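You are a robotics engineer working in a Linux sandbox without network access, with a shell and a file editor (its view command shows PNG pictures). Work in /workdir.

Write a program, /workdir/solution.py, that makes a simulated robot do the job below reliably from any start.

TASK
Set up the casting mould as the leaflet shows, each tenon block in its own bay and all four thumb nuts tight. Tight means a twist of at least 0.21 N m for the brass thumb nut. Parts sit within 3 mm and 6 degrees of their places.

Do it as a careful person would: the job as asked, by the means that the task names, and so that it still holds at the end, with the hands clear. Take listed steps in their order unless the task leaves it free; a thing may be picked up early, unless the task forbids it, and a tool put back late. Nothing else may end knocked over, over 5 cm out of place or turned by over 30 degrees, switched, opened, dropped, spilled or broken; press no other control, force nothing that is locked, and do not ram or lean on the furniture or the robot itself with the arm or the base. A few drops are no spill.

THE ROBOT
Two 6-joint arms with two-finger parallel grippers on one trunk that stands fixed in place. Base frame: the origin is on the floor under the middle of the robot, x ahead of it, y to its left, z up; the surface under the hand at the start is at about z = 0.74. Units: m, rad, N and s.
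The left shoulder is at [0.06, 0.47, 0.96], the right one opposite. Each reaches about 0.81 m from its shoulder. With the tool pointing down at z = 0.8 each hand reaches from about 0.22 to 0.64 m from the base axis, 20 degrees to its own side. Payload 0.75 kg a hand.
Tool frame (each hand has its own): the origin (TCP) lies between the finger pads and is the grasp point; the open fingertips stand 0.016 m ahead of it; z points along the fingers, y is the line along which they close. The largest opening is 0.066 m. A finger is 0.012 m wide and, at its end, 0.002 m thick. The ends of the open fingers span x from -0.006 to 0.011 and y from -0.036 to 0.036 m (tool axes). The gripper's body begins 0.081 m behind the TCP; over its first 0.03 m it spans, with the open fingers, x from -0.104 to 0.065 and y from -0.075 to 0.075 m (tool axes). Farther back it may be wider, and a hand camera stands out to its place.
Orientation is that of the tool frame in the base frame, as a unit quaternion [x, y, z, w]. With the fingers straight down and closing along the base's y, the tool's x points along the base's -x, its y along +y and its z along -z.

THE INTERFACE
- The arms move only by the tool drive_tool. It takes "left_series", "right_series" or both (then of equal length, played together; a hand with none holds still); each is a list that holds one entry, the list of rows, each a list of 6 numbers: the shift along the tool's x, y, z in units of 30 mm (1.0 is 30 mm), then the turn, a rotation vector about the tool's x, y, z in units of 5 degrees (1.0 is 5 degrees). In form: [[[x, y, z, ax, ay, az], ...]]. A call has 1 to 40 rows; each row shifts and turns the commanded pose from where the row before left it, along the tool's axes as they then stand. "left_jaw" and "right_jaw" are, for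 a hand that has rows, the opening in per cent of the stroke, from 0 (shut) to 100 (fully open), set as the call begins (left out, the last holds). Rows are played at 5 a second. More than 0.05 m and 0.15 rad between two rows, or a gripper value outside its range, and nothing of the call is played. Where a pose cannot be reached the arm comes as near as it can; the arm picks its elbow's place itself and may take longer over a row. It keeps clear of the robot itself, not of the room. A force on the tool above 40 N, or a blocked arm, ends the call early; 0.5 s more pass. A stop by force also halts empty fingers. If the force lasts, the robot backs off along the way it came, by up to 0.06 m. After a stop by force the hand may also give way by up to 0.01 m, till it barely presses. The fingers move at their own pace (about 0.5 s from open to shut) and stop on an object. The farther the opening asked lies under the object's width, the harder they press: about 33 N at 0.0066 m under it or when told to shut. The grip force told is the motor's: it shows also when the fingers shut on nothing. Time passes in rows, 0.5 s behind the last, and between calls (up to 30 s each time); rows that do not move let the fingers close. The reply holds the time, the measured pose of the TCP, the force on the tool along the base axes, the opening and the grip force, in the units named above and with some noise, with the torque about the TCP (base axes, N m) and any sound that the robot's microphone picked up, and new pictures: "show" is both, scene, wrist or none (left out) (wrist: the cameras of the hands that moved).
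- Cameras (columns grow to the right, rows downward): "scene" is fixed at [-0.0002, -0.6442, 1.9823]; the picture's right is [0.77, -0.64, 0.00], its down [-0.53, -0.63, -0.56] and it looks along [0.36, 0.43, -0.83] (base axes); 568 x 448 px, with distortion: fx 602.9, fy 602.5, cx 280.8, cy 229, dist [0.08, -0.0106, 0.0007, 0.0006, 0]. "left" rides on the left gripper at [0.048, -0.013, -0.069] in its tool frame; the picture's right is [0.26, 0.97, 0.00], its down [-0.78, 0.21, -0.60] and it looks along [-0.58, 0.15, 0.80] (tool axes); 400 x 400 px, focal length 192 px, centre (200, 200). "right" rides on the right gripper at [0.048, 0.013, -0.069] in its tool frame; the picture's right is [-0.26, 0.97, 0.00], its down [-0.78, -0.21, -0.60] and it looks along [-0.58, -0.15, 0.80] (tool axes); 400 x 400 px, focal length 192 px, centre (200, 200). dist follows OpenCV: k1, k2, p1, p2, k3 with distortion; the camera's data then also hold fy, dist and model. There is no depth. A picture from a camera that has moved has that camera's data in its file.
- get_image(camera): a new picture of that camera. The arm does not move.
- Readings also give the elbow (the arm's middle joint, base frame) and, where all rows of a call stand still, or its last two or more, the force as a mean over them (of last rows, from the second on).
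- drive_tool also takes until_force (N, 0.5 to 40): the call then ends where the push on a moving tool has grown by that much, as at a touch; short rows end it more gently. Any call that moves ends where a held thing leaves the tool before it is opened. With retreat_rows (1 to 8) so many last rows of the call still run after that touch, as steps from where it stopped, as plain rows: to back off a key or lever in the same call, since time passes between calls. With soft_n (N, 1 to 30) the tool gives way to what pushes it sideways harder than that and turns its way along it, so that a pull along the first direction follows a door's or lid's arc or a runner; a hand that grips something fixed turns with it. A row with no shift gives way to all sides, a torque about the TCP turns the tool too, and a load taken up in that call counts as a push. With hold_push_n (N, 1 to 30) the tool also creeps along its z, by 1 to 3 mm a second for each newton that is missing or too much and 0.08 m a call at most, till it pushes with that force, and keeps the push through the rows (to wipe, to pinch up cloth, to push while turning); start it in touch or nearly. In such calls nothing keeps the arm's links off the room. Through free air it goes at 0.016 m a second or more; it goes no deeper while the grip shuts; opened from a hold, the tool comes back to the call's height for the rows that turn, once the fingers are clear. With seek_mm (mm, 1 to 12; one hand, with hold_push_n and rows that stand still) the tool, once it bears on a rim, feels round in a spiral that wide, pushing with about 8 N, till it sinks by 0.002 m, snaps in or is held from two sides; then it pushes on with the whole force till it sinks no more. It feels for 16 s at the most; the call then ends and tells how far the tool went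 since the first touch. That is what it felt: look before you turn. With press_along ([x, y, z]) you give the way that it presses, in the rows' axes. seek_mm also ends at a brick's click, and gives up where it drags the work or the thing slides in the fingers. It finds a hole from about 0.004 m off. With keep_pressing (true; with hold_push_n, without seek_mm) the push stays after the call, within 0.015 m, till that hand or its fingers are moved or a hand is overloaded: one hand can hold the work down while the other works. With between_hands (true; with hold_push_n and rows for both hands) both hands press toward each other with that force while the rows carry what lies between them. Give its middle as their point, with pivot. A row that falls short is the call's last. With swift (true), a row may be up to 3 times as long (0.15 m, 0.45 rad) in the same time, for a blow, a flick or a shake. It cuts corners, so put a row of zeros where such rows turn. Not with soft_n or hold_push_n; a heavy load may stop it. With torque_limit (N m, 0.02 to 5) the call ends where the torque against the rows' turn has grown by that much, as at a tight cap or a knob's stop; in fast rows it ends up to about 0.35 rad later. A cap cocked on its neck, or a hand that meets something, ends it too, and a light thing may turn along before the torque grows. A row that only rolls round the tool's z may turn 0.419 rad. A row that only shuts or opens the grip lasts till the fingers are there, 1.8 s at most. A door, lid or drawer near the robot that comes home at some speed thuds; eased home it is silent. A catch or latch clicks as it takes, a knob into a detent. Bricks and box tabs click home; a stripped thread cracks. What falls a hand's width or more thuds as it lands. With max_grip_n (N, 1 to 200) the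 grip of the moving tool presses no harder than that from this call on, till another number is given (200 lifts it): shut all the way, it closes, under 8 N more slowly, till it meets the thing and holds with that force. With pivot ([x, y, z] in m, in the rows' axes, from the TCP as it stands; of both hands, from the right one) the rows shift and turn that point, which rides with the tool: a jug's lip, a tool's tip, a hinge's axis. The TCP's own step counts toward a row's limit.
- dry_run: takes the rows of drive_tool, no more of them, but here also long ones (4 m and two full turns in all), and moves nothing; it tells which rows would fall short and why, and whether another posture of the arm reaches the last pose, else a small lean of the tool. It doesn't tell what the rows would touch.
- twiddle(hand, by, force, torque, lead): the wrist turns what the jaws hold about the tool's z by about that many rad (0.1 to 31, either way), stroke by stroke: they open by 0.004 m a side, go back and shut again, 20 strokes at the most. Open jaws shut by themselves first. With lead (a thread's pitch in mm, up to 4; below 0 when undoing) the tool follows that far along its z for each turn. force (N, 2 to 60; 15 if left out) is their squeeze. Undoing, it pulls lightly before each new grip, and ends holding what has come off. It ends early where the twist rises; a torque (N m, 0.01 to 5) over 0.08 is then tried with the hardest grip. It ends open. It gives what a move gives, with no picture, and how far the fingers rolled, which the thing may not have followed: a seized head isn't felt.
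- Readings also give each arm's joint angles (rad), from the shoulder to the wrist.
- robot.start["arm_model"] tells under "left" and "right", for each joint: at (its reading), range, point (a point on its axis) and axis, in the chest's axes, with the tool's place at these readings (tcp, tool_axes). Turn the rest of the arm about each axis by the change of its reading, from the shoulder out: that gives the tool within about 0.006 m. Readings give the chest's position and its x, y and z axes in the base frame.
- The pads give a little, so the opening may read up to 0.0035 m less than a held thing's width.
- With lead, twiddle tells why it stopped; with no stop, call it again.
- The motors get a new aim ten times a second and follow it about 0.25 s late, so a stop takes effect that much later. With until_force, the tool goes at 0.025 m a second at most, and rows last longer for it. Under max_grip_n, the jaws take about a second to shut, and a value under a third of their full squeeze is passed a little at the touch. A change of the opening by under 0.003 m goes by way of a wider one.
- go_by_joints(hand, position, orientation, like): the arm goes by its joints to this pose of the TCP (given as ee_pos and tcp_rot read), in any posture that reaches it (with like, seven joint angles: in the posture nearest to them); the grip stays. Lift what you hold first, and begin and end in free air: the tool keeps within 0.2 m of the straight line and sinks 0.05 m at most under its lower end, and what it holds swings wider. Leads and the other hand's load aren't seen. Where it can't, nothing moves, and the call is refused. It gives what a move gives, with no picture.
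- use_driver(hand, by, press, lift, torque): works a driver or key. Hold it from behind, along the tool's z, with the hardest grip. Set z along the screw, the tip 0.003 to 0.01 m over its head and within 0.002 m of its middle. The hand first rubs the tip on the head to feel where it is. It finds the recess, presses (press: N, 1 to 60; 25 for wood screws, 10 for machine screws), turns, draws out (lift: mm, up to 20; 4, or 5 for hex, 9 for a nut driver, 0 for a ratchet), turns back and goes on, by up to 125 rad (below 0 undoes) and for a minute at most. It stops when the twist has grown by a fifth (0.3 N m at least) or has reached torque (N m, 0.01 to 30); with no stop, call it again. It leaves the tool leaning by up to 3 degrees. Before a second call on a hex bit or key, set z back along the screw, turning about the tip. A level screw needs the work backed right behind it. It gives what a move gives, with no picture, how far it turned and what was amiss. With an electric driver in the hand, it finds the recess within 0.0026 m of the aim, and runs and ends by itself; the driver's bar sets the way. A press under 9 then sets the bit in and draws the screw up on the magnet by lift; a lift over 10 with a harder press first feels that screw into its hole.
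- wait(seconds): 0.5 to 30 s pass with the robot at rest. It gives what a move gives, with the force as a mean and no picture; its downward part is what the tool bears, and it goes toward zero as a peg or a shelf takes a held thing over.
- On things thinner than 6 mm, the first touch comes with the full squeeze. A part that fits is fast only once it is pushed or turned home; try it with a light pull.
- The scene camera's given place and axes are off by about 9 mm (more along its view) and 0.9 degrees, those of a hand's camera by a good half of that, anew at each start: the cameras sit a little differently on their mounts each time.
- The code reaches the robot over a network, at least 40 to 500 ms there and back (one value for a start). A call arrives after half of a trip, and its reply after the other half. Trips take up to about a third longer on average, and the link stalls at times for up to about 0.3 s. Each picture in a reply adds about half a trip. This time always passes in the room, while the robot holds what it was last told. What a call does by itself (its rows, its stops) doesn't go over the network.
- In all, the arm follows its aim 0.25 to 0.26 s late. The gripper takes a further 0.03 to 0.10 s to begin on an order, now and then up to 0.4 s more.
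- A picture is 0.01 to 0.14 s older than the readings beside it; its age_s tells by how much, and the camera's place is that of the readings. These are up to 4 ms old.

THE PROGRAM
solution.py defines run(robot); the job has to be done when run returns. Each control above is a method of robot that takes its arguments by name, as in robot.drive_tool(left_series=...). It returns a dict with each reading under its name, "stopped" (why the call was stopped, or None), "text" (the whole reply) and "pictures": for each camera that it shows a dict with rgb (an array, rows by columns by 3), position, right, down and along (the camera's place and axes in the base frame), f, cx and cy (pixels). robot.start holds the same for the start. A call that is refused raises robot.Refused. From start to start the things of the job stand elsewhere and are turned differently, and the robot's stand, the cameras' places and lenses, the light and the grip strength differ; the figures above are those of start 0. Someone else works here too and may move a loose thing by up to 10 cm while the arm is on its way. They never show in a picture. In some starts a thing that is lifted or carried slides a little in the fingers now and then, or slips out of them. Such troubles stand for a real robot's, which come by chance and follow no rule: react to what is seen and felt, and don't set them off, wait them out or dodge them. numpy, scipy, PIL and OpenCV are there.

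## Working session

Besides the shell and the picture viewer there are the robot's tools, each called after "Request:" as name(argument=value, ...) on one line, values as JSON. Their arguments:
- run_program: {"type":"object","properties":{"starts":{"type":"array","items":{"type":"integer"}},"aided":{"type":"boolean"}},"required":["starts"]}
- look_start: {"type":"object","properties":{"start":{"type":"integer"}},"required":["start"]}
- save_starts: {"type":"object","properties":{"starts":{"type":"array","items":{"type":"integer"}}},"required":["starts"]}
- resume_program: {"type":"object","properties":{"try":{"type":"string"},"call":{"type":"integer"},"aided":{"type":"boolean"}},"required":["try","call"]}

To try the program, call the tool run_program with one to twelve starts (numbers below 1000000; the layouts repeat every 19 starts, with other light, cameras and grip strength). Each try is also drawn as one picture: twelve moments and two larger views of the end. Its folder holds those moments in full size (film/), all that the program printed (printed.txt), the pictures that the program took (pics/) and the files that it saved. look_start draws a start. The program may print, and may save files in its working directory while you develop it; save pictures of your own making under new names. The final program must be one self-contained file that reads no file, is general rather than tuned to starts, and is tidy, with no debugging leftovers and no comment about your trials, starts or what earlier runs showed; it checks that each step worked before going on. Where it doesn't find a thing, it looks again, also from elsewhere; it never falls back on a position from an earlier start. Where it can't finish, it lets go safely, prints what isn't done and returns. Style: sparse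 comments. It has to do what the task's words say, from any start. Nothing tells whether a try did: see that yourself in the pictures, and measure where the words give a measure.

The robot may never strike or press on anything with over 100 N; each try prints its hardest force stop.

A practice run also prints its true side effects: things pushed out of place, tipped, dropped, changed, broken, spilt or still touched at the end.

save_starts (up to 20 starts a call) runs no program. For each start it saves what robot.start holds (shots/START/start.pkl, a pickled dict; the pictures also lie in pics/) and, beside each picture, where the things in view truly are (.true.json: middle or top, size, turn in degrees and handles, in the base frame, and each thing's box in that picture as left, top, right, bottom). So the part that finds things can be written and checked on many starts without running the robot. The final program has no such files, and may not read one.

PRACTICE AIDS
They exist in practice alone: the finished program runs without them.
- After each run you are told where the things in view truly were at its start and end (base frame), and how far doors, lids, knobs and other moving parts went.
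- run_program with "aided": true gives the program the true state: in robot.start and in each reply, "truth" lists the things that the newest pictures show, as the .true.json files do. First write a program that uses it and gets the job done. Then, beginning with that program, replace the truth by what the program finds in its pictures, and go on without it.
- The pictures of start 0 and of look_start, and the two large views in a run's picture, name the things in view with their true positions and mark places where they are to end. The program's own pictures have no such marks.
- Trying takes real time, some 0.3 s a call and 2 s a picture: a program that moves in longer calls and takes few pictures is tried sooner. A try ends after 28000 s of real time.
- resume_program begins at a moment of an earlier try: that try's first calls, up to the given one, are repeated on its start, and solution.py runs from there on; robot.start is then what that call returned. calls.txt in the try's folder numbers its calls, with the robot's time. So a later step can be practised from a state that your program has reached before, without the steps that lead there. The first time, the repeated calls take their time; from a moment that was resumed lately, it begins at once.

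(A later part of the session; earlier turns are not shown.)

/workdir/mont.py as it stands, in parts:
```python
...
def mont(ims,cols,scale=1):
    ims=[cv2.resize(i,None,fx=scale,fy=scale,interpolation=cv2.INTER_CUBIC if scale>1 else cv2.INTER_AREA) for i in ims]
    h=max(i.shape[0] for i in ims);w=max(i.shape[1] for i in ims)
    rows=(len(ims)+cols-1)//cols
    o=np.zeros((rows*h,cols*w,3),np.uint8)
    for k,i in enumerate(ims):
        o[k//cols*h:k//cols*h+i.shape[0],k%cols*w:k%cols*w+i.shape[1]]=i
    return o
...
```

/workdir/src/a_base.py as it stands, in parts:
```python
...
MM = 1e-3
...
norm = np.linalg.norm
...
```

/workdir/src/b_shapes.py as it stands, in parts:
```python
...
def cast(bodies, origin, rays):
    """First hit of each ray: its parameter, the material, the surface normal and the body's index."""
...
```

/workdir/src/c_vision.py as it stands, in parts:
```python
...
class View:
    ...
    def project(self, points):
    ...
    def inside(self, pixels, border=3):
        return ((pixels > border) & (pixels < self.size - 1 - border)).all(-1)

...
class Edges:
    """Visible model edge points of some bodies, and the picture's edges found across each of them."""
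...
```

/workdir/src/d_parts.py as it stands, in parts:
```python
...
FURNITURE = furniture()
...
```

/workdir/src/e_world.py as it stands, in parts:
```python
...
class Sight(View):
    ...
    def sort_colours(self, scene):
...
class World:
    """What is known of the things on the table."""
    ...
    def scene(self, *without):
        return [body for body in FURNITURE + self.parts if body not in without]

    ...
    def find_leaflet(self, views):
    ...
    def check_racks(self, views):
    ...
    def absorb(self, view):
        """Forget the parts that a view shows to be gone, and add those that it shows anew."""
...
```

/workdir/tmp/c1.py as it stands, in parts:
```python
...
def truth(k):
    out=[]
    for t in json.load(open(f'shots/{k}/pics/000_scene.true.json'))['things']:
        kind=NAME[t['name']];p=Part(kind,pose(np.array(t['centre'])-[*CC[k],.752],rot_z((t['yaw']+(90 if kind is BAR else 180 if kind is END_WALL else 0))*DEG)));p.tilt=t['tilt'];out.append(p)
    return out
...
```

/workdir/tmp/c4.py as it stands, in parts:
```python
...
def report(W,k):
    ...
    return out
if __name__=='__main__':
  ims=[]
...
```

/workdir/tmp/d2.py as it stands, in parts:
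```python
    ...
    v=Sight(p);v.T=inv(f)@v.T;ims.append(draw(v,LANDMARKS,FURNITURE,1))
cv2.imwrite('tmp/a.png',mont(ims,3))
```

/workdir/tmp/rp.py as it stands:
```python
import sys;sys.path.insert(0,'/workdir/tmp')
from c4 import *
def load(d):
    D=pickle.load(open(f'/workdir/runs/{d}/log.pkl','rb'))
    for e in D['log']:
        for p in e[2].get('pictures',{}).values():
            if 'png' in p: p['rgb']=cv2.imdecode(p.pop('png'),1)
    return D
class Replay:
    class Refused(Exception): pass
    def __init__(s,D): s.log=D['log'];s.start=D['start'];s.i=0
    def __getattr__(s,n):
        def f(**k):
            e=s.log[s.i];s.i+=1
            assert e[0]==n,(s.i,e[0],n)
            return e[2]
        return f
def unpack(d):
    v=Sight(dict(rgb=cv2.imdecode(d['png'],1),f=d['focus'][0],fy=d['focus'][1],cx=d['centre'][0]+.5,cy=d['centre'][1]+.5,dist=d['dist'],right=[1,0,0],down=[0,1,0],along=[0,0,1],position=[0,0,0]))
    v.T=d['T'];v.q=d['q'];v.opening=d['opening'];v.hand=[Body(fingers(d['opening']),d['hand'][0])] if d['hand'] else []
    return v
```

Request:
run_program(starts=[1,3,4,5,6,7,8,9,10])

```text
start 1: the program ran to its end; ended at 45 s after 20 calls; force stops 0; side effects: none; picture: runs/011_start1/film.png
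truly, at the start (base frame, m): red tenon block middle [0.307, -0.15, 0.756], turned -5.0 degrees; green tenon block middle [0.391, -0.24, 0.768], turned 58.0 degrees; blue tenon block middle [0.521, -0.268, 0.768], turned -22.0 degrees; yellow end wall middle [0.581, 0.277, 0.775], turned -90.0 degrees; yellow end wall middle [0.628, 0.277, 0.775], turned -90.0 degrees; white bay wall middle [0.397, 0.277, 0.773], turned -90.0 degrees; white bay wall middle [0.442, 0.277, 0.773], turned -90.0 degrees; white bay wall middle [0.487, 0.277, 0.773], turned -90.0 degrees; white bay wall middle [0.532, 0.277, 0.773], turned -90.0 degrees; aluminium clamp bar middle [0.51, -0.127, 0.768], turned -90.0 degrees; aluminium clamp bar middle [0.51, -0.183, 0.768], turned -90.0 degrees; thick red washer middle [0.409, -0.327, 0.756], turned -58.0 degrees; thick red washer middle [0.497, -0.409, 0.744], turned 18.0 degrees; thick red washer middle [0.466, -0.333, 0.756], turned 65.0 degrees; thick red washer middle [0.425, -0.438, 0.744], turned -112.0 degrees; brass thumb nut middle [0.343, -0.377, 0.748], turned -104.0 degrees
truly, at the end (base frame, m): red tenon block middle [0.307, -0.15, 0.756], turned -5.0 degrees; green tenon block middle [0.391, -0.24, 0.768], turned 58.0 degrees; blue tenon block middle [0.521, -0.268, 0.768], turned -22.0 degrees; yellow end wall middle [0.581, 0.277, 0.775], turned -90.0 degrees; yellow end wall middle [0.628, 0.277, 0.775], turned -90.0 degrees; white bay wall middle [0.397, 0.277, 0.773], turned -90.0 degrees; white bay wall middle [0.442, 0.277, 0.773], turned -90.0 degrees; white bay wall middle [0.487, 0.277, 0.773], turned -90.0 degrees; white bay wall middle [0.532, 0.277, 0.773], turned -90.0 degrees; aluminium clamp bar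 middle [0.51, -0.127, 0.768], turned -90.0 degrees; aluminium clamp bar middle [0.51, -0.183, 0.768], turned -90.0 degrees; thick red washer middle [0.409, -0.327, 0.756], turned -58.0 degrees; thick red washer middle [0.497, -0.409, 0.744], turned 18.0 degrees; thick red washer middle [0.466, -0.333, 0.756], turned 65.0 degrees; thick red washer middle [0.425, -0.438, 0.744], turned -112.0 degrees; brass thumb nut middle [0.343, -0.377, 0.748], turned -104.0 degrees
[8, 8] 17 [1, 1, 1, 2, 4, 2, 4, 4] t 45.3 cpu 9.1

start 3: the program ran to its end; ended at 44 s after 20 calls; force stops 0; side effects: none; picture: runs/011_start3/film.png
truly, at the start (base frame, m): red tenon block middle [0.497, -0.4, 0.756], turned 165.0 degrees; green tenon block middle [0.31, -0.202, 0.756], turned -18.0 degrees; blue tenon block middle [0.349, -0.338, 0.762], turned 165.0 degrees; yellow end wall middle [0.581, 0.277, 0.775], turned -90.0 degrees; yellow end wall middle [0.628, 0.277, 0.775], turned -90.0 degrees; white bay wall middle [0.397, 0.277, 0.773], turned -90.0 degrees; white bay wall middle [0.442, 0.277, 0.773], turned -90.0 degrees; white bay wall middle [0.487, 0.277, 0.773], turned -90.0 degrees; white bay wall middle [0.532, 0.277, 0.773], turned -90.0 degrees; aluminium clamp bar middle [0.51, -0.127, 0.768], turned -90.0 degrees; aluminium clamp bar middle [0.51, -0.183, 0.768], turned -90.0 degrees; thick red washer middle [0.363, -0.153, 0.751], turned 21.0 degrees; thick red washer middle [0.412, -0.356, 0.756], turned -108.0 degrees; thick red washer middle [0.49, -0.325, 0.756], turned -70.0 degrees; thick red washer middle [0.337, -0.277, 0.744], turned -117.0 degrees; brass thumb nut middle [0.338, -0.055, 0.748], turned 172.0 degrees
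truly, at the end (base frame, m): red tenon block middle [0.497, -0.4, 0.756], turned 165.0 degrees; green tenon block middle [0.31, -0.202, 0.756], turned -18.0 degrees; blue tenon block middle [0.349, -0.338, 0.762], turned 165.0 degrees; yellow end wall middle [0.581, 0.277, 0.775], turned -90.0 degrees; yellow end wall middle [0.628, 0.277, 0.775], turned -90.0 degrees; white bay wall middle [0.397, 0.277, 0.773], turned -90.0 degrees; white bay wall middle [0.442, 0.277, 0.773], turned -90.0 degrees; white bay wall middle [0.487, 0.277, 0.773], turned -90.0 degrees; white bay wall middle [0.532, 0.277, 0.773], turned -90.0 degrees; aluminium clamp bar middle [0.51, -0.127, 0.768], turned -90.0 degrees; aluminium clamp bar middle [0.51, -0.183, 0.768], turned -90.0 degrees; thick red washer middle [0.363, -0.153, 0.751], turned 21.0 degrees; thick red washer middle [0.412, -0.356, 0.756], turned -108.0 degrees; thick red washer middle [0.49, -0.325, 0.756], turned -70.0 degrees; thick red washer middle [0.337, -0.277, 0.744], turned -117.0 degrees; brass thumb nut middle [0.338, -0.055, 0.748], turned 172.0 degrees
[8, 8] 17 [1, 1, 1, 2, 4, 2, 4, 4] t 43.9 cpu 9.1

start 4: the program ran to its end; ended at 44 s after 20 calls; force stops 0; side effects: none; picture: runs/011_start4/film.png
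truly, at the start (base frame, m): red tenon block middle [0.35, -0.262, 0.756], turned 158.0 degrees; green tenon block middle [0.425, -0.238, 0.768], turned -82.0 degrees; blue tenon block middle [0.561, -0.252, 0.768], turned -113.0 degrees; yellow end wall middle [0.631, 0.277, 0.775], turned -90.0 degrees; yellow end wall middle [0.678, 0.277, 0.775], turned -90.0 degrees; white bay wall middle [0.447, 0.277, 0.773], turned -90.0 degrees; white bay wall middle [0.492, 0.277, 0.773], turned -90.0 degrees; white bay wall middle [0.537, 0.277, 0.773], turned -90.0 degrees; white bay wall middle [0.582, 0.277, 0.773], turned -90.0 degrees; aluminium clamp bar middle [0.56, -0.127, 0.768], turned -90.0 degrees; aluminium clamp bar middle [0.665, -0.415, 0.746], turned -85.0 degrees; thick red washer middle [0.411, -0.355, 0.75], turned -130.0 degrees; thick red washer middle [0.326, -0.162, 0.744], turned 98.0 degrees; thick red washer middle [0.534, -0.173, 0.756], turned -130.0 degrees; thick red washer middle [0.337, 0.018, 0.744], turned 109.0 degrees; brass thumb nut middle [0.734, -0.262, 0.748], turned -41.0 degrees
truly, at the end (base frame, m): red tenon block middle [0.35, -0.262, 0.756], turned 158.0 degrees; green tenon block middle [0.425, -0.238, 0.768], turned -82.0 degrees; blue tenon block middle [0.561, -0.252, 0.768], turned -113.0 degrees; yellow end wall middle [0.631, 0.277, 0.775], turned -90.0 degrees; yellow end wall middle [0.678, 0.277, 0.775], turned -90.0 degrees; white bay wall middle [0.447, 0.277, 0.773], turned -90.0 degrees; white bay wall middle [0.492, 0.277, 0.773], turned -90.0 degrees; white bay wall middle [0.537, 0.277, 0.773], turned -90.0 degrees; white bay wall middle [0.582, 0.277, 0.773], turned -90.0 degrees; aluminium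 clamp bar middle [0.56, -0.127, 0.768], turned -90.0 degrees; aluminium clamp bar middle [0.665, -0.415, 0.746], turned -85.0 degrees; thick red washer middle [0.411, -0.355, 0.75], turned -130.0 degrees; thick red washer middle [0.326, -0.162, 0.744], turned 98.0 degrees; thick red washer middle [0.534, -0.173, 0.756], turned -130.0 degrees; thick red washer middle [0.337, 0.018, 0.744], turned 109.0 degrees; brass thumb nut middle [0.734, -0.262, 0.748], turned -41.0 degrees
[8, 8] 17 [1, 1, 1, 2, 4, 2, 4, 4] t 44.2 cpu 8.7

start 5: the program ran to its end; ended at 48 s after 20 calls; force stops 0; side effects: none; picture: runs/011_start5/film.png
truly, at the start (base frame, m): red tenon block middle [0.424, -0.304, 0.756], turned 106.0 degrees; green tenon block middle [0.602, -0.299, 0.756], turned -129.0 degrees; blue tenon block middle [0.569, -0.199, 0.768], turned -168.0 degrees; yellow end wall middle [0.673, 0.186, 0.763], turned -93.0 degrees; yellow end wall middle [0.702, 0.443, 0.763], turned 69.0 degrees; white bay wall middle [0.397, 0.377, 0.773], turned -90.0 degrees; white bay wall middle [0.442, 0.377, 0.773], turned -90.0 degrees; white bay wall middle [0.487, 0.377, 0.773], turned -90.0 degrees; white bay wall middle [0.532, 0.377, 0.773], turned -90.0 degrees; aluminium clamp bar middle [0.268, -0.085, 0.746], turned 164.0 degrees; aluminium clamp bar middle [0.51, -0.083, 0.768], turned -90.0 degrees; thick red washer middle [0.498, -0.126, 0.756], turned -110.0 degrees; thick red washer middle [0.632, -0.234, 0.756], turned 160.0 degrees; thick red washer middle [0.724, -0.197, 0.744], turned -12.0 degrees; thick red washer middle [0.542, -0.269, 0.744], turned -44.0 degrees; brass thumb nut middle [0.32, -0.263, 0.748], turned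 -111.0 degrees
truly, at the end (base frame, m): red tenon block middle [0.424, -0.304, 0.756], turned 106.0 degrees; green tenon block middle [0.602, -0.299, 0.756], turned -129.0 degrees; blue tenon block middle [0.569, -0.199, 0.768], turned -168.0 degrees; yellow end wall middle [0.673, 0.186, 0.763], turned -93.0 degrees; yellow end wall middle [0.702, 0.443, 0.763], turned 69.0 degrees; white bay wall middle [0.397, 0.377, 0.773], turned -90.0 degrees; white bay wall middle [0.442, 0.377, 0.773], turned -90.0 degrees; white bay wall middle [0.487, 0.377, 0.773], turned -90.0 degrees; white bay wall middle [0.532, 0.377, 0.773], turned -90.0 degrees; aluminium clamp bar middle [0.268, -0.085, 0.746], turned 164.0 degrees; aluminium clamp bar middle [0.51, -0.083, 0.768], turned -90.0 degrees; thick red washer middle [0.498, -0.126, 0.756], turned -110.0 degrees; thick red washer middle [0.632, -0.234, 0.756], turned 160.0 degrees; thick red washer middle [0.724, -0.197, 0.744], turned -12.0 degrees; thick red washer middle [0.542, -0.269, 0.744], turned -44.0 degrees; brass thumb nut middle [0.32, -0.263, 0.748], turned -111.0 degrees
[8, 8] 17 [1, 1, 1, 2, 5, 3, 4, 4] t 47.7 cpu 10.9

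start 6: the program ran to its end; ended at 45 s after 20 calls; force stops 0; side effects: none; picture: runs/011_start6/film.png
truly, at the start (base frame, m): red tenon block middle [0.333, -0.305, 0.756], turned 84.0 degrees; green tenon block middle [0.519, -0.177, 0.768], turned -40.0 degrees; blue tenon block middle [0.718, -0.184, 0.756], turned -59.0 degrees; yellow end wall middle [0.581, 0.327, 0.775], turned -90.0 degrees; yellow end wall middle [0.628, 0.327, 0.775], turned -90.0 degrees; white bay wall middle [0.397, 0.327, 0.773], turned -90.0 degrees; white bay wall middle [0.442, 0.327, 0.773], turned -90.0 degrees; white bay wall middle [0.487, 0.327, 0.773], turned -90.0 degrees; white bay wall middle [0.532, 0.327, 0.773], turned -90.0 degrees; aluminium clamp bar middle [0.51, -0.077, 0.768], turned -90.0 degrees; aluminium clamp bar middle [0.641, -0.398, 0.746], turned 96.0 degrees; thick red washer middle [0.376, -0.36, 0.744], turned 57.0 degrees; thick red washer middle [0.592, -0.14, 0.756], turned -159.0 degrees; thick red washer middle [0.229, -0.018, 0.744], turned -112.0 degrees; thick red washer middle [0.335, -0.225, 0.744], turned 11.0 degrees; brass thumb nut middle [0.445, -0.291, 0.76], turned 128.0 degrees
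truly, at the end (base frame, m): red tenon block middle [0.333, -0.305, 0.756], turned 84.0 degrees; green tenon block middle [0.519, -0.177, 0.768], turned -40.0 degrees; blue tenon block middle [0.718, -0.184, 0.756], turned -59.0 degrees; yellow end wall middle [0.581, 0.327, 0.775], turned -90.0 degrees; yellow end wall middle [0.628, 0.327, 0.775], turned -90.0 degrees; white bay wall middle [0.397, 0.327, 0.773], turned -90.0 degrees; white bay wall middle [0.442, 0.327, 0.773], turned -90.0 degrees; white bay wall middle [0.487, 0.327, 0.773], turned -90.0 degrees; white bay wall middle [0.532, 0.327, 0.773], turned -90.0 degrees; aluminium clamp bar middle [0.51, -0.077, 0.768], turned -90.0 degrees; aluminium clamp bar middle [0.641, -0.398, 0.746], turned 96.0 degrees; thick red washer middle [0.376, -0.36, 0.744], turned 57.0 degrees; thick red washer middle [0.592, -0.14, 0.756], turned -159.0 degrees; thick red washer middle [0.229, -0.018, 0.744], turned -112.0 degrees; thick red washer middle [0.335, -0.225, 0.744], turned 11.0 degrees; brass thumb nut middle [0.445, -0.291, 0.76], turned 128.0 degrees
[8, 8] 17 [1, 1, 1, 2, 4, 2, 4, 4] t 44.7 cpu 7.6

start 7: the program ran to its end; ended at 46 s after 20 calls; force stops 0; side effects: none; picture: runs/011_start7/film.png
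truly, at the start (base frame, m): red tenon block middle [0.378, -0.036, 0.756], turned 110.0 degrees; green tenon block middle [0.738, -0.293, 0.756], turned -76.0 degrees; blue tenon block middle [0.373, -0.219, 0.756], turned -4.0 degrees; yellow end wall middle [0.631, 0.277, 0.775], turned -90.0 degrees; yellow end wall middle [0.678, 0.277, 0.775], turned -90.0 degrees; white bay wall middle [0.447, 0.277, 0.773], turned -90.0 degrees; white bay wall middle [0.492, 0.277, 0.773], turned -90.0 degrees; white bay wall middle [0.537, 0.277, 0.773], turned -90.0 degrees; white bay wall middle [0.582, 0.277, 0.773], turned -90.0 degrees; aluminium clamp bar middle [0.56, -0.127, 0.768], turned -90.0 degrees; aluminium clamp bar middle [0.56, -0.183, 0.768], turned -90.0 degrees; thick red washer middle [0.504, -0.446, 0.744], turned 161.0 degrees; thick red washer middle [0.338, -0.346, 0.744], turned -175.0 degrees; thick red washer middle [0.599, -0.268, 0.756], turned 48.0 degrees; thick red washer middle [0.537, -0.387, 0.744], turned 57.0 degrees; brass thumb nut middle [0.372, -0.142, 0.748], turned 172.0 degrees
truly, at the end (base frame, m): red tenon block middle [0.378, -0.036, 0.756], turned 110.0 degrees; green tenon block middle [0.738, -0.293, 0.756], turned -76.0 degrees; blue tenon block middle [0.373, -0.219, 0.756], turned -4.0 degrees; yellow end wall middle [0.631, 0.277, 0.775], turned -90.0 degrees; yellow end wall middle [0.678, 0.277, 0.775], turned -90.0 degrees; white bay wall middle [0.447, 0.277, 0.773], turned -90.0 degrees; white bay wall middle [0.492, 0.277, 0.773], turned -90.0 degrees; white bay wall middle [0.537, 0.277, 0.773], turned -90.0 degrees; white bay wall middle [0.582, 0.277, 0.773], turned -90.0 degrees; aluminium clamp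 bar middle [0.56, -0.127, 0.768], turned -90.0 degrees; aluminium clamp bar middle [0.56, -0.183, 0.768], turned -90.0 degrees; thick red washer middle [0.504, -0.446, 0.744], turned 161.0 degrees; thick red washer middle [0.338, -0.346, 0.744], turned -175.0 degrees; thick red washer middle [0.599, -0.268, 0.756], turned 48.0 degrees; thick red washer middle [0.537, -0.387, 0.744], turned 57.0 degrees; brass thumb nut middle [0.372, -0.142, 0.748], turned 172.0 degrees
[8, 8] 17 [1, 1, 1, 2, 4, 2, 4, 4] t 45.8 cpu 8.5

start 8: the program ran to its end; ended at 47 s after 20 calls; force stops 0; side effects: none; picture: runs/011_start8/film.png
truly, at the start (base frame, m): red tenon block middle [0.695, -0.321, 0.756], turned 145.0 degrees; green tenon block middle [0.581, -0.399, 0.756], turned -26.0 degrees; blue tenon block middle [0.336, -0.163, 0.756], turned 73.0 degrees; yellow end wall middle [0.581, 0.277, 0.775], turned -90.0 degrees; yellow end wall middle [0.628, 0.277, 0.775], turned -90.0 degrees; white bay wall middle [0.397, 0.277, 0.773], turned -90.0 degrees; white bay wall middle [0.442, 0.277, 0.773], turned -90.0 degrees; white bay wall middle [0.487, 0.277, 0.773], turned -90.0 degrees; white bay wall middle [0.532, 0.277, 0.773], turned -90.0 degrees; aluminium clamp bar middle [0.365, -0.242, 0.758], turned -91.0 degrees; aluminium clamp bar middle [0.51, -0.183, 0.768], turned -90.0 degrees; thick red washer middle [0.633, -0.442, 0.744], turned -23.0 degrees; thick red washer middle [0.463, -0.351, 0.756], turned 115.0 degrees; thick red washer middle [0.355, -0.304, 0.744], turned -109.0 degrees; thick red washer middle [0.331, -0.403, 0.744], turned -161.0 degrees; brass thumb nut middle [0.524, -0.395, 0.748], turned 117.0 degrees
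truly, at the end (base frame, m): red tenon block middle [0.695, -0.321, 0.756], turned 145.0 degrees; green tenon block middle [0.581, -0.399, 0.756], turned -26.0 degrees; blue tenon block middle [0.336, -0.163, 0.756], turned 73.0 degrees; yellow end wall middle [0.581, 0.277, 0.775], turned -90.0 degrees; yellow end wall middle [0.628, 0.277, 0.775], turned -90.0 degrees; white bay wall middle [0.397, 0.277, 0.773], turned -90.0 degrees; white bay wall middle [0.442, 0.277, 0.773], turned -90.0 degrees; white bay wall middle [0.487, 0.277, 0.773], turned -90.0 degrees; white bay wall middle [0.532, 0.277, 0.773], turned -90.0 degrees; aluminium clamp bar middle [0.365, -0.242, 0.758], turned -91.0 degrees; aluminium clamp bar middle [0.51, -0.183, 0.768], turned -90.0 degrees; thick red washer middle [0.633, -0.442, 0.744], turned -23.0 degrees; thick red washer middle [0.463, -0.351, 0.756], turned 115.0 degrees; thick red washer middle [0.355, -0.304, 0.744], turned -109.0 degrees; thick red washer middle [0.331, -0.403, 0.744], turned -161.0 degrees; brass thumb nut middle [0.524, -0.395, 0.748], turned 117.0 degrees
[8, 8] 17 [1, 1, 1, 2, 4, 2, 4, 4] t 46.5 cpu 9.3

start 9: the program ran to its end; ended at 45 s after 20 calls; force stops 0; side effects: none; picture: runs/011_start9/film.png
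truly, at the start (base frame, m): red tenon block middle [0.498, -0.389, 0.756], turned 122.0 degrees; green tenon block middle [0.354, -0.167, 0.756], turned -18.0 degrees; blue tenon block middle [0.553, -0.26, 0.768], turned -25.0 degrees; yellow end wall middle [0.631, 0.277, 0.775], turned -90.0 degrees; yellow end wall middle [0.678, 0.277, 0.775], turned -90.0 degrees; white bay wall middle [0.447, 0.277, 0.773], turned -90.0 degrees; white bay wall middle [0.492, 0.277, 0.773], turned -90.0 degrees; white bay wall middle [0.537, 0.277, 0.773], turned -90.0 degrees; white bay wall middle [0.582, 0.277, 0.773], turned -90.0 degrees; aluminium clamp bar middle [0.56, -0.127, 0.768], turned -90.0 degrees; aluminium clamp bar middle [0.56, -0.183, 0.768], turned -90.0 degrees; thick red washer middle [0.616, -0.266, 0.756], turned -166.0 degrees; thick red washer middle [0.65, -0.429, 0.744], turned -178.0 degrees; thick red washer middle [0.619, -0.355, 0.756], turned 3.0 degrees; thick red washer middle [0.704, -0.418, 0.744], turned -29.0 degrees; brass thumb nut middle [0.76, -0.331, 0.748], turned 38.0 degrees
truly, at the end (base frame, m): red tenon block middle [0.498, -0.389, 0.756], turned 122.0 degrees; green tenon block middle [0.354, -0.167, 0.756], turned -18.0 degrees; blue tenon block middle [0.553, -0.26, 0.768], turned -25.0 degrees; yellow end wall middle [0.631, 0.277, 0.775], turned -90.0 degrees; yellow end wall middle [0.678, 0.277, 0.775], turned -90.0 degrees; white bay wall middle [0.447, 0.277, 0.773], turned -90.0 degrees; white bay wall middle [0.492, 0.277, 0.773], turned -90.0 degrees; white bay wall middle [0.537, 0.277, 0.773], turned -90.0 degrees; white bay wall middle [0.582, 0.277, 0.773], turned -90.0 degrees; aluminium clamp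 bar middle [0.56, -0.127, 0.768], turned -90.0 degrees; aluminium clamp bar middle [0.56, -0.183, 0.768], turned -90.0 degrees; thick red washer middle [0.616, -0.266, 0.756], turned -166.0 degrees; thick red washer middle [0.65, -0.429, 0.744], turned -178.0 degrees; thick red washer middle [0.619, -0.355, 0.756], turned 3.0 degrees; thick red washer middle [0.704, -0.418, 0.744], turned -29.0 degrees; brass thumb nut middle [0.76, -0.331, 0.748], turned 38.0 degrees
[8, 8] 17 [1, 1, 1, 2, 4, 2, 4, 4] t 44.4 cpu 10.9

start 10: the program ran to its end; ended at 46 s after 20 calls; force stops 0; side effects: none; picture: runs/011_start10/film.png
truly, at the start (base frame, m): red tenon block middle [0.719, -0.271, 0.756], turned -163.0 degrees; green tenon block middle [0.378, -0.359, 0.756], turned 37.0 degrees; blue tenon block middle [0.319, -0.12, 0.756], turned 165.0 degrees; yellow end wall middle [0.581, 0.327, 0.775], turned -90.0 degrees; yellow end wall middle [0.628, 0.327, 0.775], turned -90.0 degrees; white bay wall middle [0.397, 0.327, 0.773], turned -90.0 degrees; white bay wall middle [0.442, 0.327, 0.773], turned -90.0 degrees; white bay wall middle [0.487, 0.327, 0.773], turned -90.0 degrees; white bay wall middle [0.532, 0.327, 0.773], turned -90.0 degrees; aluminium clamp bar middle [0.51, -0.077, 0.768], turned -90.0 degrees; aluminium clamp bar middle [0.51, -0.133, 0.768], turned -90.0 degrees; thick red washer middle [0.608, -0.4, 0.744], turned -130.0 degrees; thick red washer middle [0.578, -0.211, 0.756], turned 169.0 degrees; thick red washer middle [0.298, -0.27, 0.744], turned 107.0 degrees; thick red washer middle [0.251, -0.007, 0.744], turned 161.0 degrees; brass thumb nut middle [0.588, -0.323, 0.755], turned -179.0 degrees
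truly, at the end (base frame, m): red tenon block middle [0.719, -0.271, 0.756], turned -163.0 degrees; green tenon block middle [0.378, -0.359, 0.756], turned 37.0 degrees; blue tenon block middle [0.319, -0.12, 0.756], turned 165.0 degrees; yellow end wall middle [0.581, 0.327, 0.775], turned -90.0 degrees; yellow end wall middle [0.628, 0.327, 0.775], turned -90.0 degrees; white bay wall middle [0.397, 0.327, 0.773], turned -90.0 degrees; white bay wall middle [0.442, 0.327, 0.773], turned -90.0 degrees; white bay wall middle [0.487, 0.327, 0.773], turned -90.0 degrees; white bay wall middle [0.532, 0.327, 0.773], turned -90.0 degrees; aluminium clamp bar middle [0.51, -0.077, 0.768], turned -90.0 degrees; aluminium clamp bar middle [0.51, -0.133, 0.768], turned -90.0 degrees; thick red washer middle [0.608, -0.4, 0.744], turned -130.0 degrees; thick red washer middle [0.578, -0.211, 0.756], turned 169.0 degrees; thick red washer middle [0.298, -0.27, 0.744], turned 107.0 degrees; thick red washer middle [0.251, -0.007, 0.744], turned 161.0 degrees; brass thumb nut middle [0.588, -0.323, 0.755], turned -179.0 degrees
[8, 8] 17 [1, 1, 1, 2, 4, 2, 4, 4] t 46.2 cpu 9.6
```

```bash
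cd /workdir && export OPENBLAS_NUM_THREADS=1 && cat > tmp/d5.py <<'E'
from rp import *
def world(d,verbose=False):
    D=pickle.load(open(f'/workdir/runs/{d}/log.pkl','rb'));V=[unpack(v) for v in D['views']];W=World()
    for v in V: v.sort_colours(FURNITURE)
    W.find_leaflet(V);W.check_racks(V)
    for i,v in enumerate(V):
        before=list(W.parts);W.absorb(v)
        if verbose: print(i,'+',[(p.kind.name[:5],(p.T[:2,3]*1e3).round().tolist()) for p in W.parts if p not in before],'-',[(p.kind.name[:5],(p.T[:2,3]*1e3).round().tolist()) for p in before if p not in W.parts])
    if hasattr(W,'review'): W.review(V)
    return W,V
RUNS={int(d.split('start')[1]):d.split('/')[-1] for d in sorted(glob.glob('/workdir/runs/01[0-2]_start*'))}
if __name__=='__main__':
  for k in map(int,sys.argv[1:]):
    t=time.time();W,V=world(RUNS[k]);print(k,report(W,k%19),'%.0fs'%(time.time()-t))
E
python3 tmp/d5.py 0 1 2 3 4 5 > tmp/o1 & python3 tmp/d5.py 6 7 8 9 10; wait; cat tmp/o1
```

```text
6 ['nut t90'] 5s
7 ['blue  e0 t7/0 y-1', 'washe e1 t0/180 y0', 'nut t43'] 5s
8 ['washe e3 t21/0 y0'] 7s
9 ['green e7 t90/0 y-75', 'nut t33'] 8s
10 ['blue  e6 t37/0 y1', 'thumb e1 t83/90 y0', 'nut t29'] 7s
0 ['blue  e7 t0/17 y3', 'end w e1 t0/0 y180'] 5s
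1 [] 6s
2 ['MISS red t[ -94. -317.]', '#red t=0', '#washe=5[array([ -87., -299.])]'] 8s
3 [] 7s
4 ['blue  e17 t80/0 y79', 'thumb e8 t174/0 y0'] 7s
5 ['green e1 t7/0 y3', 'end w e11 t0/0 y-0', '#bay w=6[array([236.,   6.]), array([310., 315.])]', '#clamp=3[array([217., 107.])]'] 8s
```

```bash
cd /workdir && export OPENBLAS_NUM_THREADS=1 && cat > tmp/d6.py <<'E'
from d5 import *
def crops(W,V,xyz,size,n=4,px=200):
    out=[];c=[]
    for v in V:
        p=v.project(xyz)
        if v.inside(p,8) and (xyz-v.T[:3,3])@v.T[:3,2]>0 and cast(v.hand,v.T[:3,3],(xyz-v.T[:3,3])[None])[0][0]>1: c.append((norm(xyz-v.T[:3,3])/v.focus[0],v,p))
    for s,v,p in sorted(c,key=lambda e:e[0])[:n]:
        r=size/s/2;sc=px/(2*r);M=np.array([[sc,0,px/2-sc*p[0]],[0,sc,px/2-sc*p[1]]])
        im=cv2.warpAffine((255*(v.rgb[:,:,::-1]/255)**.75).astype(np.uint8),M,(px,px),flags=cv2.INTER_CUBIC)
        e=Edges(v,W.parts,W.scene()+v.hand,2.5)
        for q in e.pixel@M[:,:2].T+M[:,2]: cv2.circle(im,tuple(np.round(q*8).astype(int)),7,(255,255,0),-1,cv2.LINE_AA,3)
        out.append(im)
    return out+[np.zeros((px,px,3),np.uint8)]*(n-len(out))
if __name__=='__main__':
  ims=[]
  for a in sys.argv[1:]:
    k,*items=a.split(':');k=int(k);W,V=world(RUNS[k]);print(k,report(W,k%19))
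    for it in items:
        if ',' in it: x,y,s=map(float,it.split(','));ims+=crops(W,V,np.array([x,y,0])*MM,s*MM)
        else: t=truth(k%19)[int(it)];ims+=crops(W,V,t.T[:3,3],max(.06,3.4*t.kind.half.max()))
  cv2.imwrite('tmp/a.png',mont(ims,8))
E
python3 tmp/d6.py 10:2 0:2:3 4:2:15 9:1 2:0 5:3:4:236,6,300
```

```text
10 ['nut t23']
0 ['nut t36']
4 ['green e1 t5/0 y-0', 'blue  e25 t25/0 y85']
9 ['nut t36']
2 ['MISS red t[ -94. -317.]', 'nut t8', '#red t=0', '#washe=6[array([ -87., -300.]), array([-106., -304.])]']
5 ['green e1 t8/0 y4', '#bay w=7[array([213., -15.]), array([219., 134.]), array([312., 315.])]']
```

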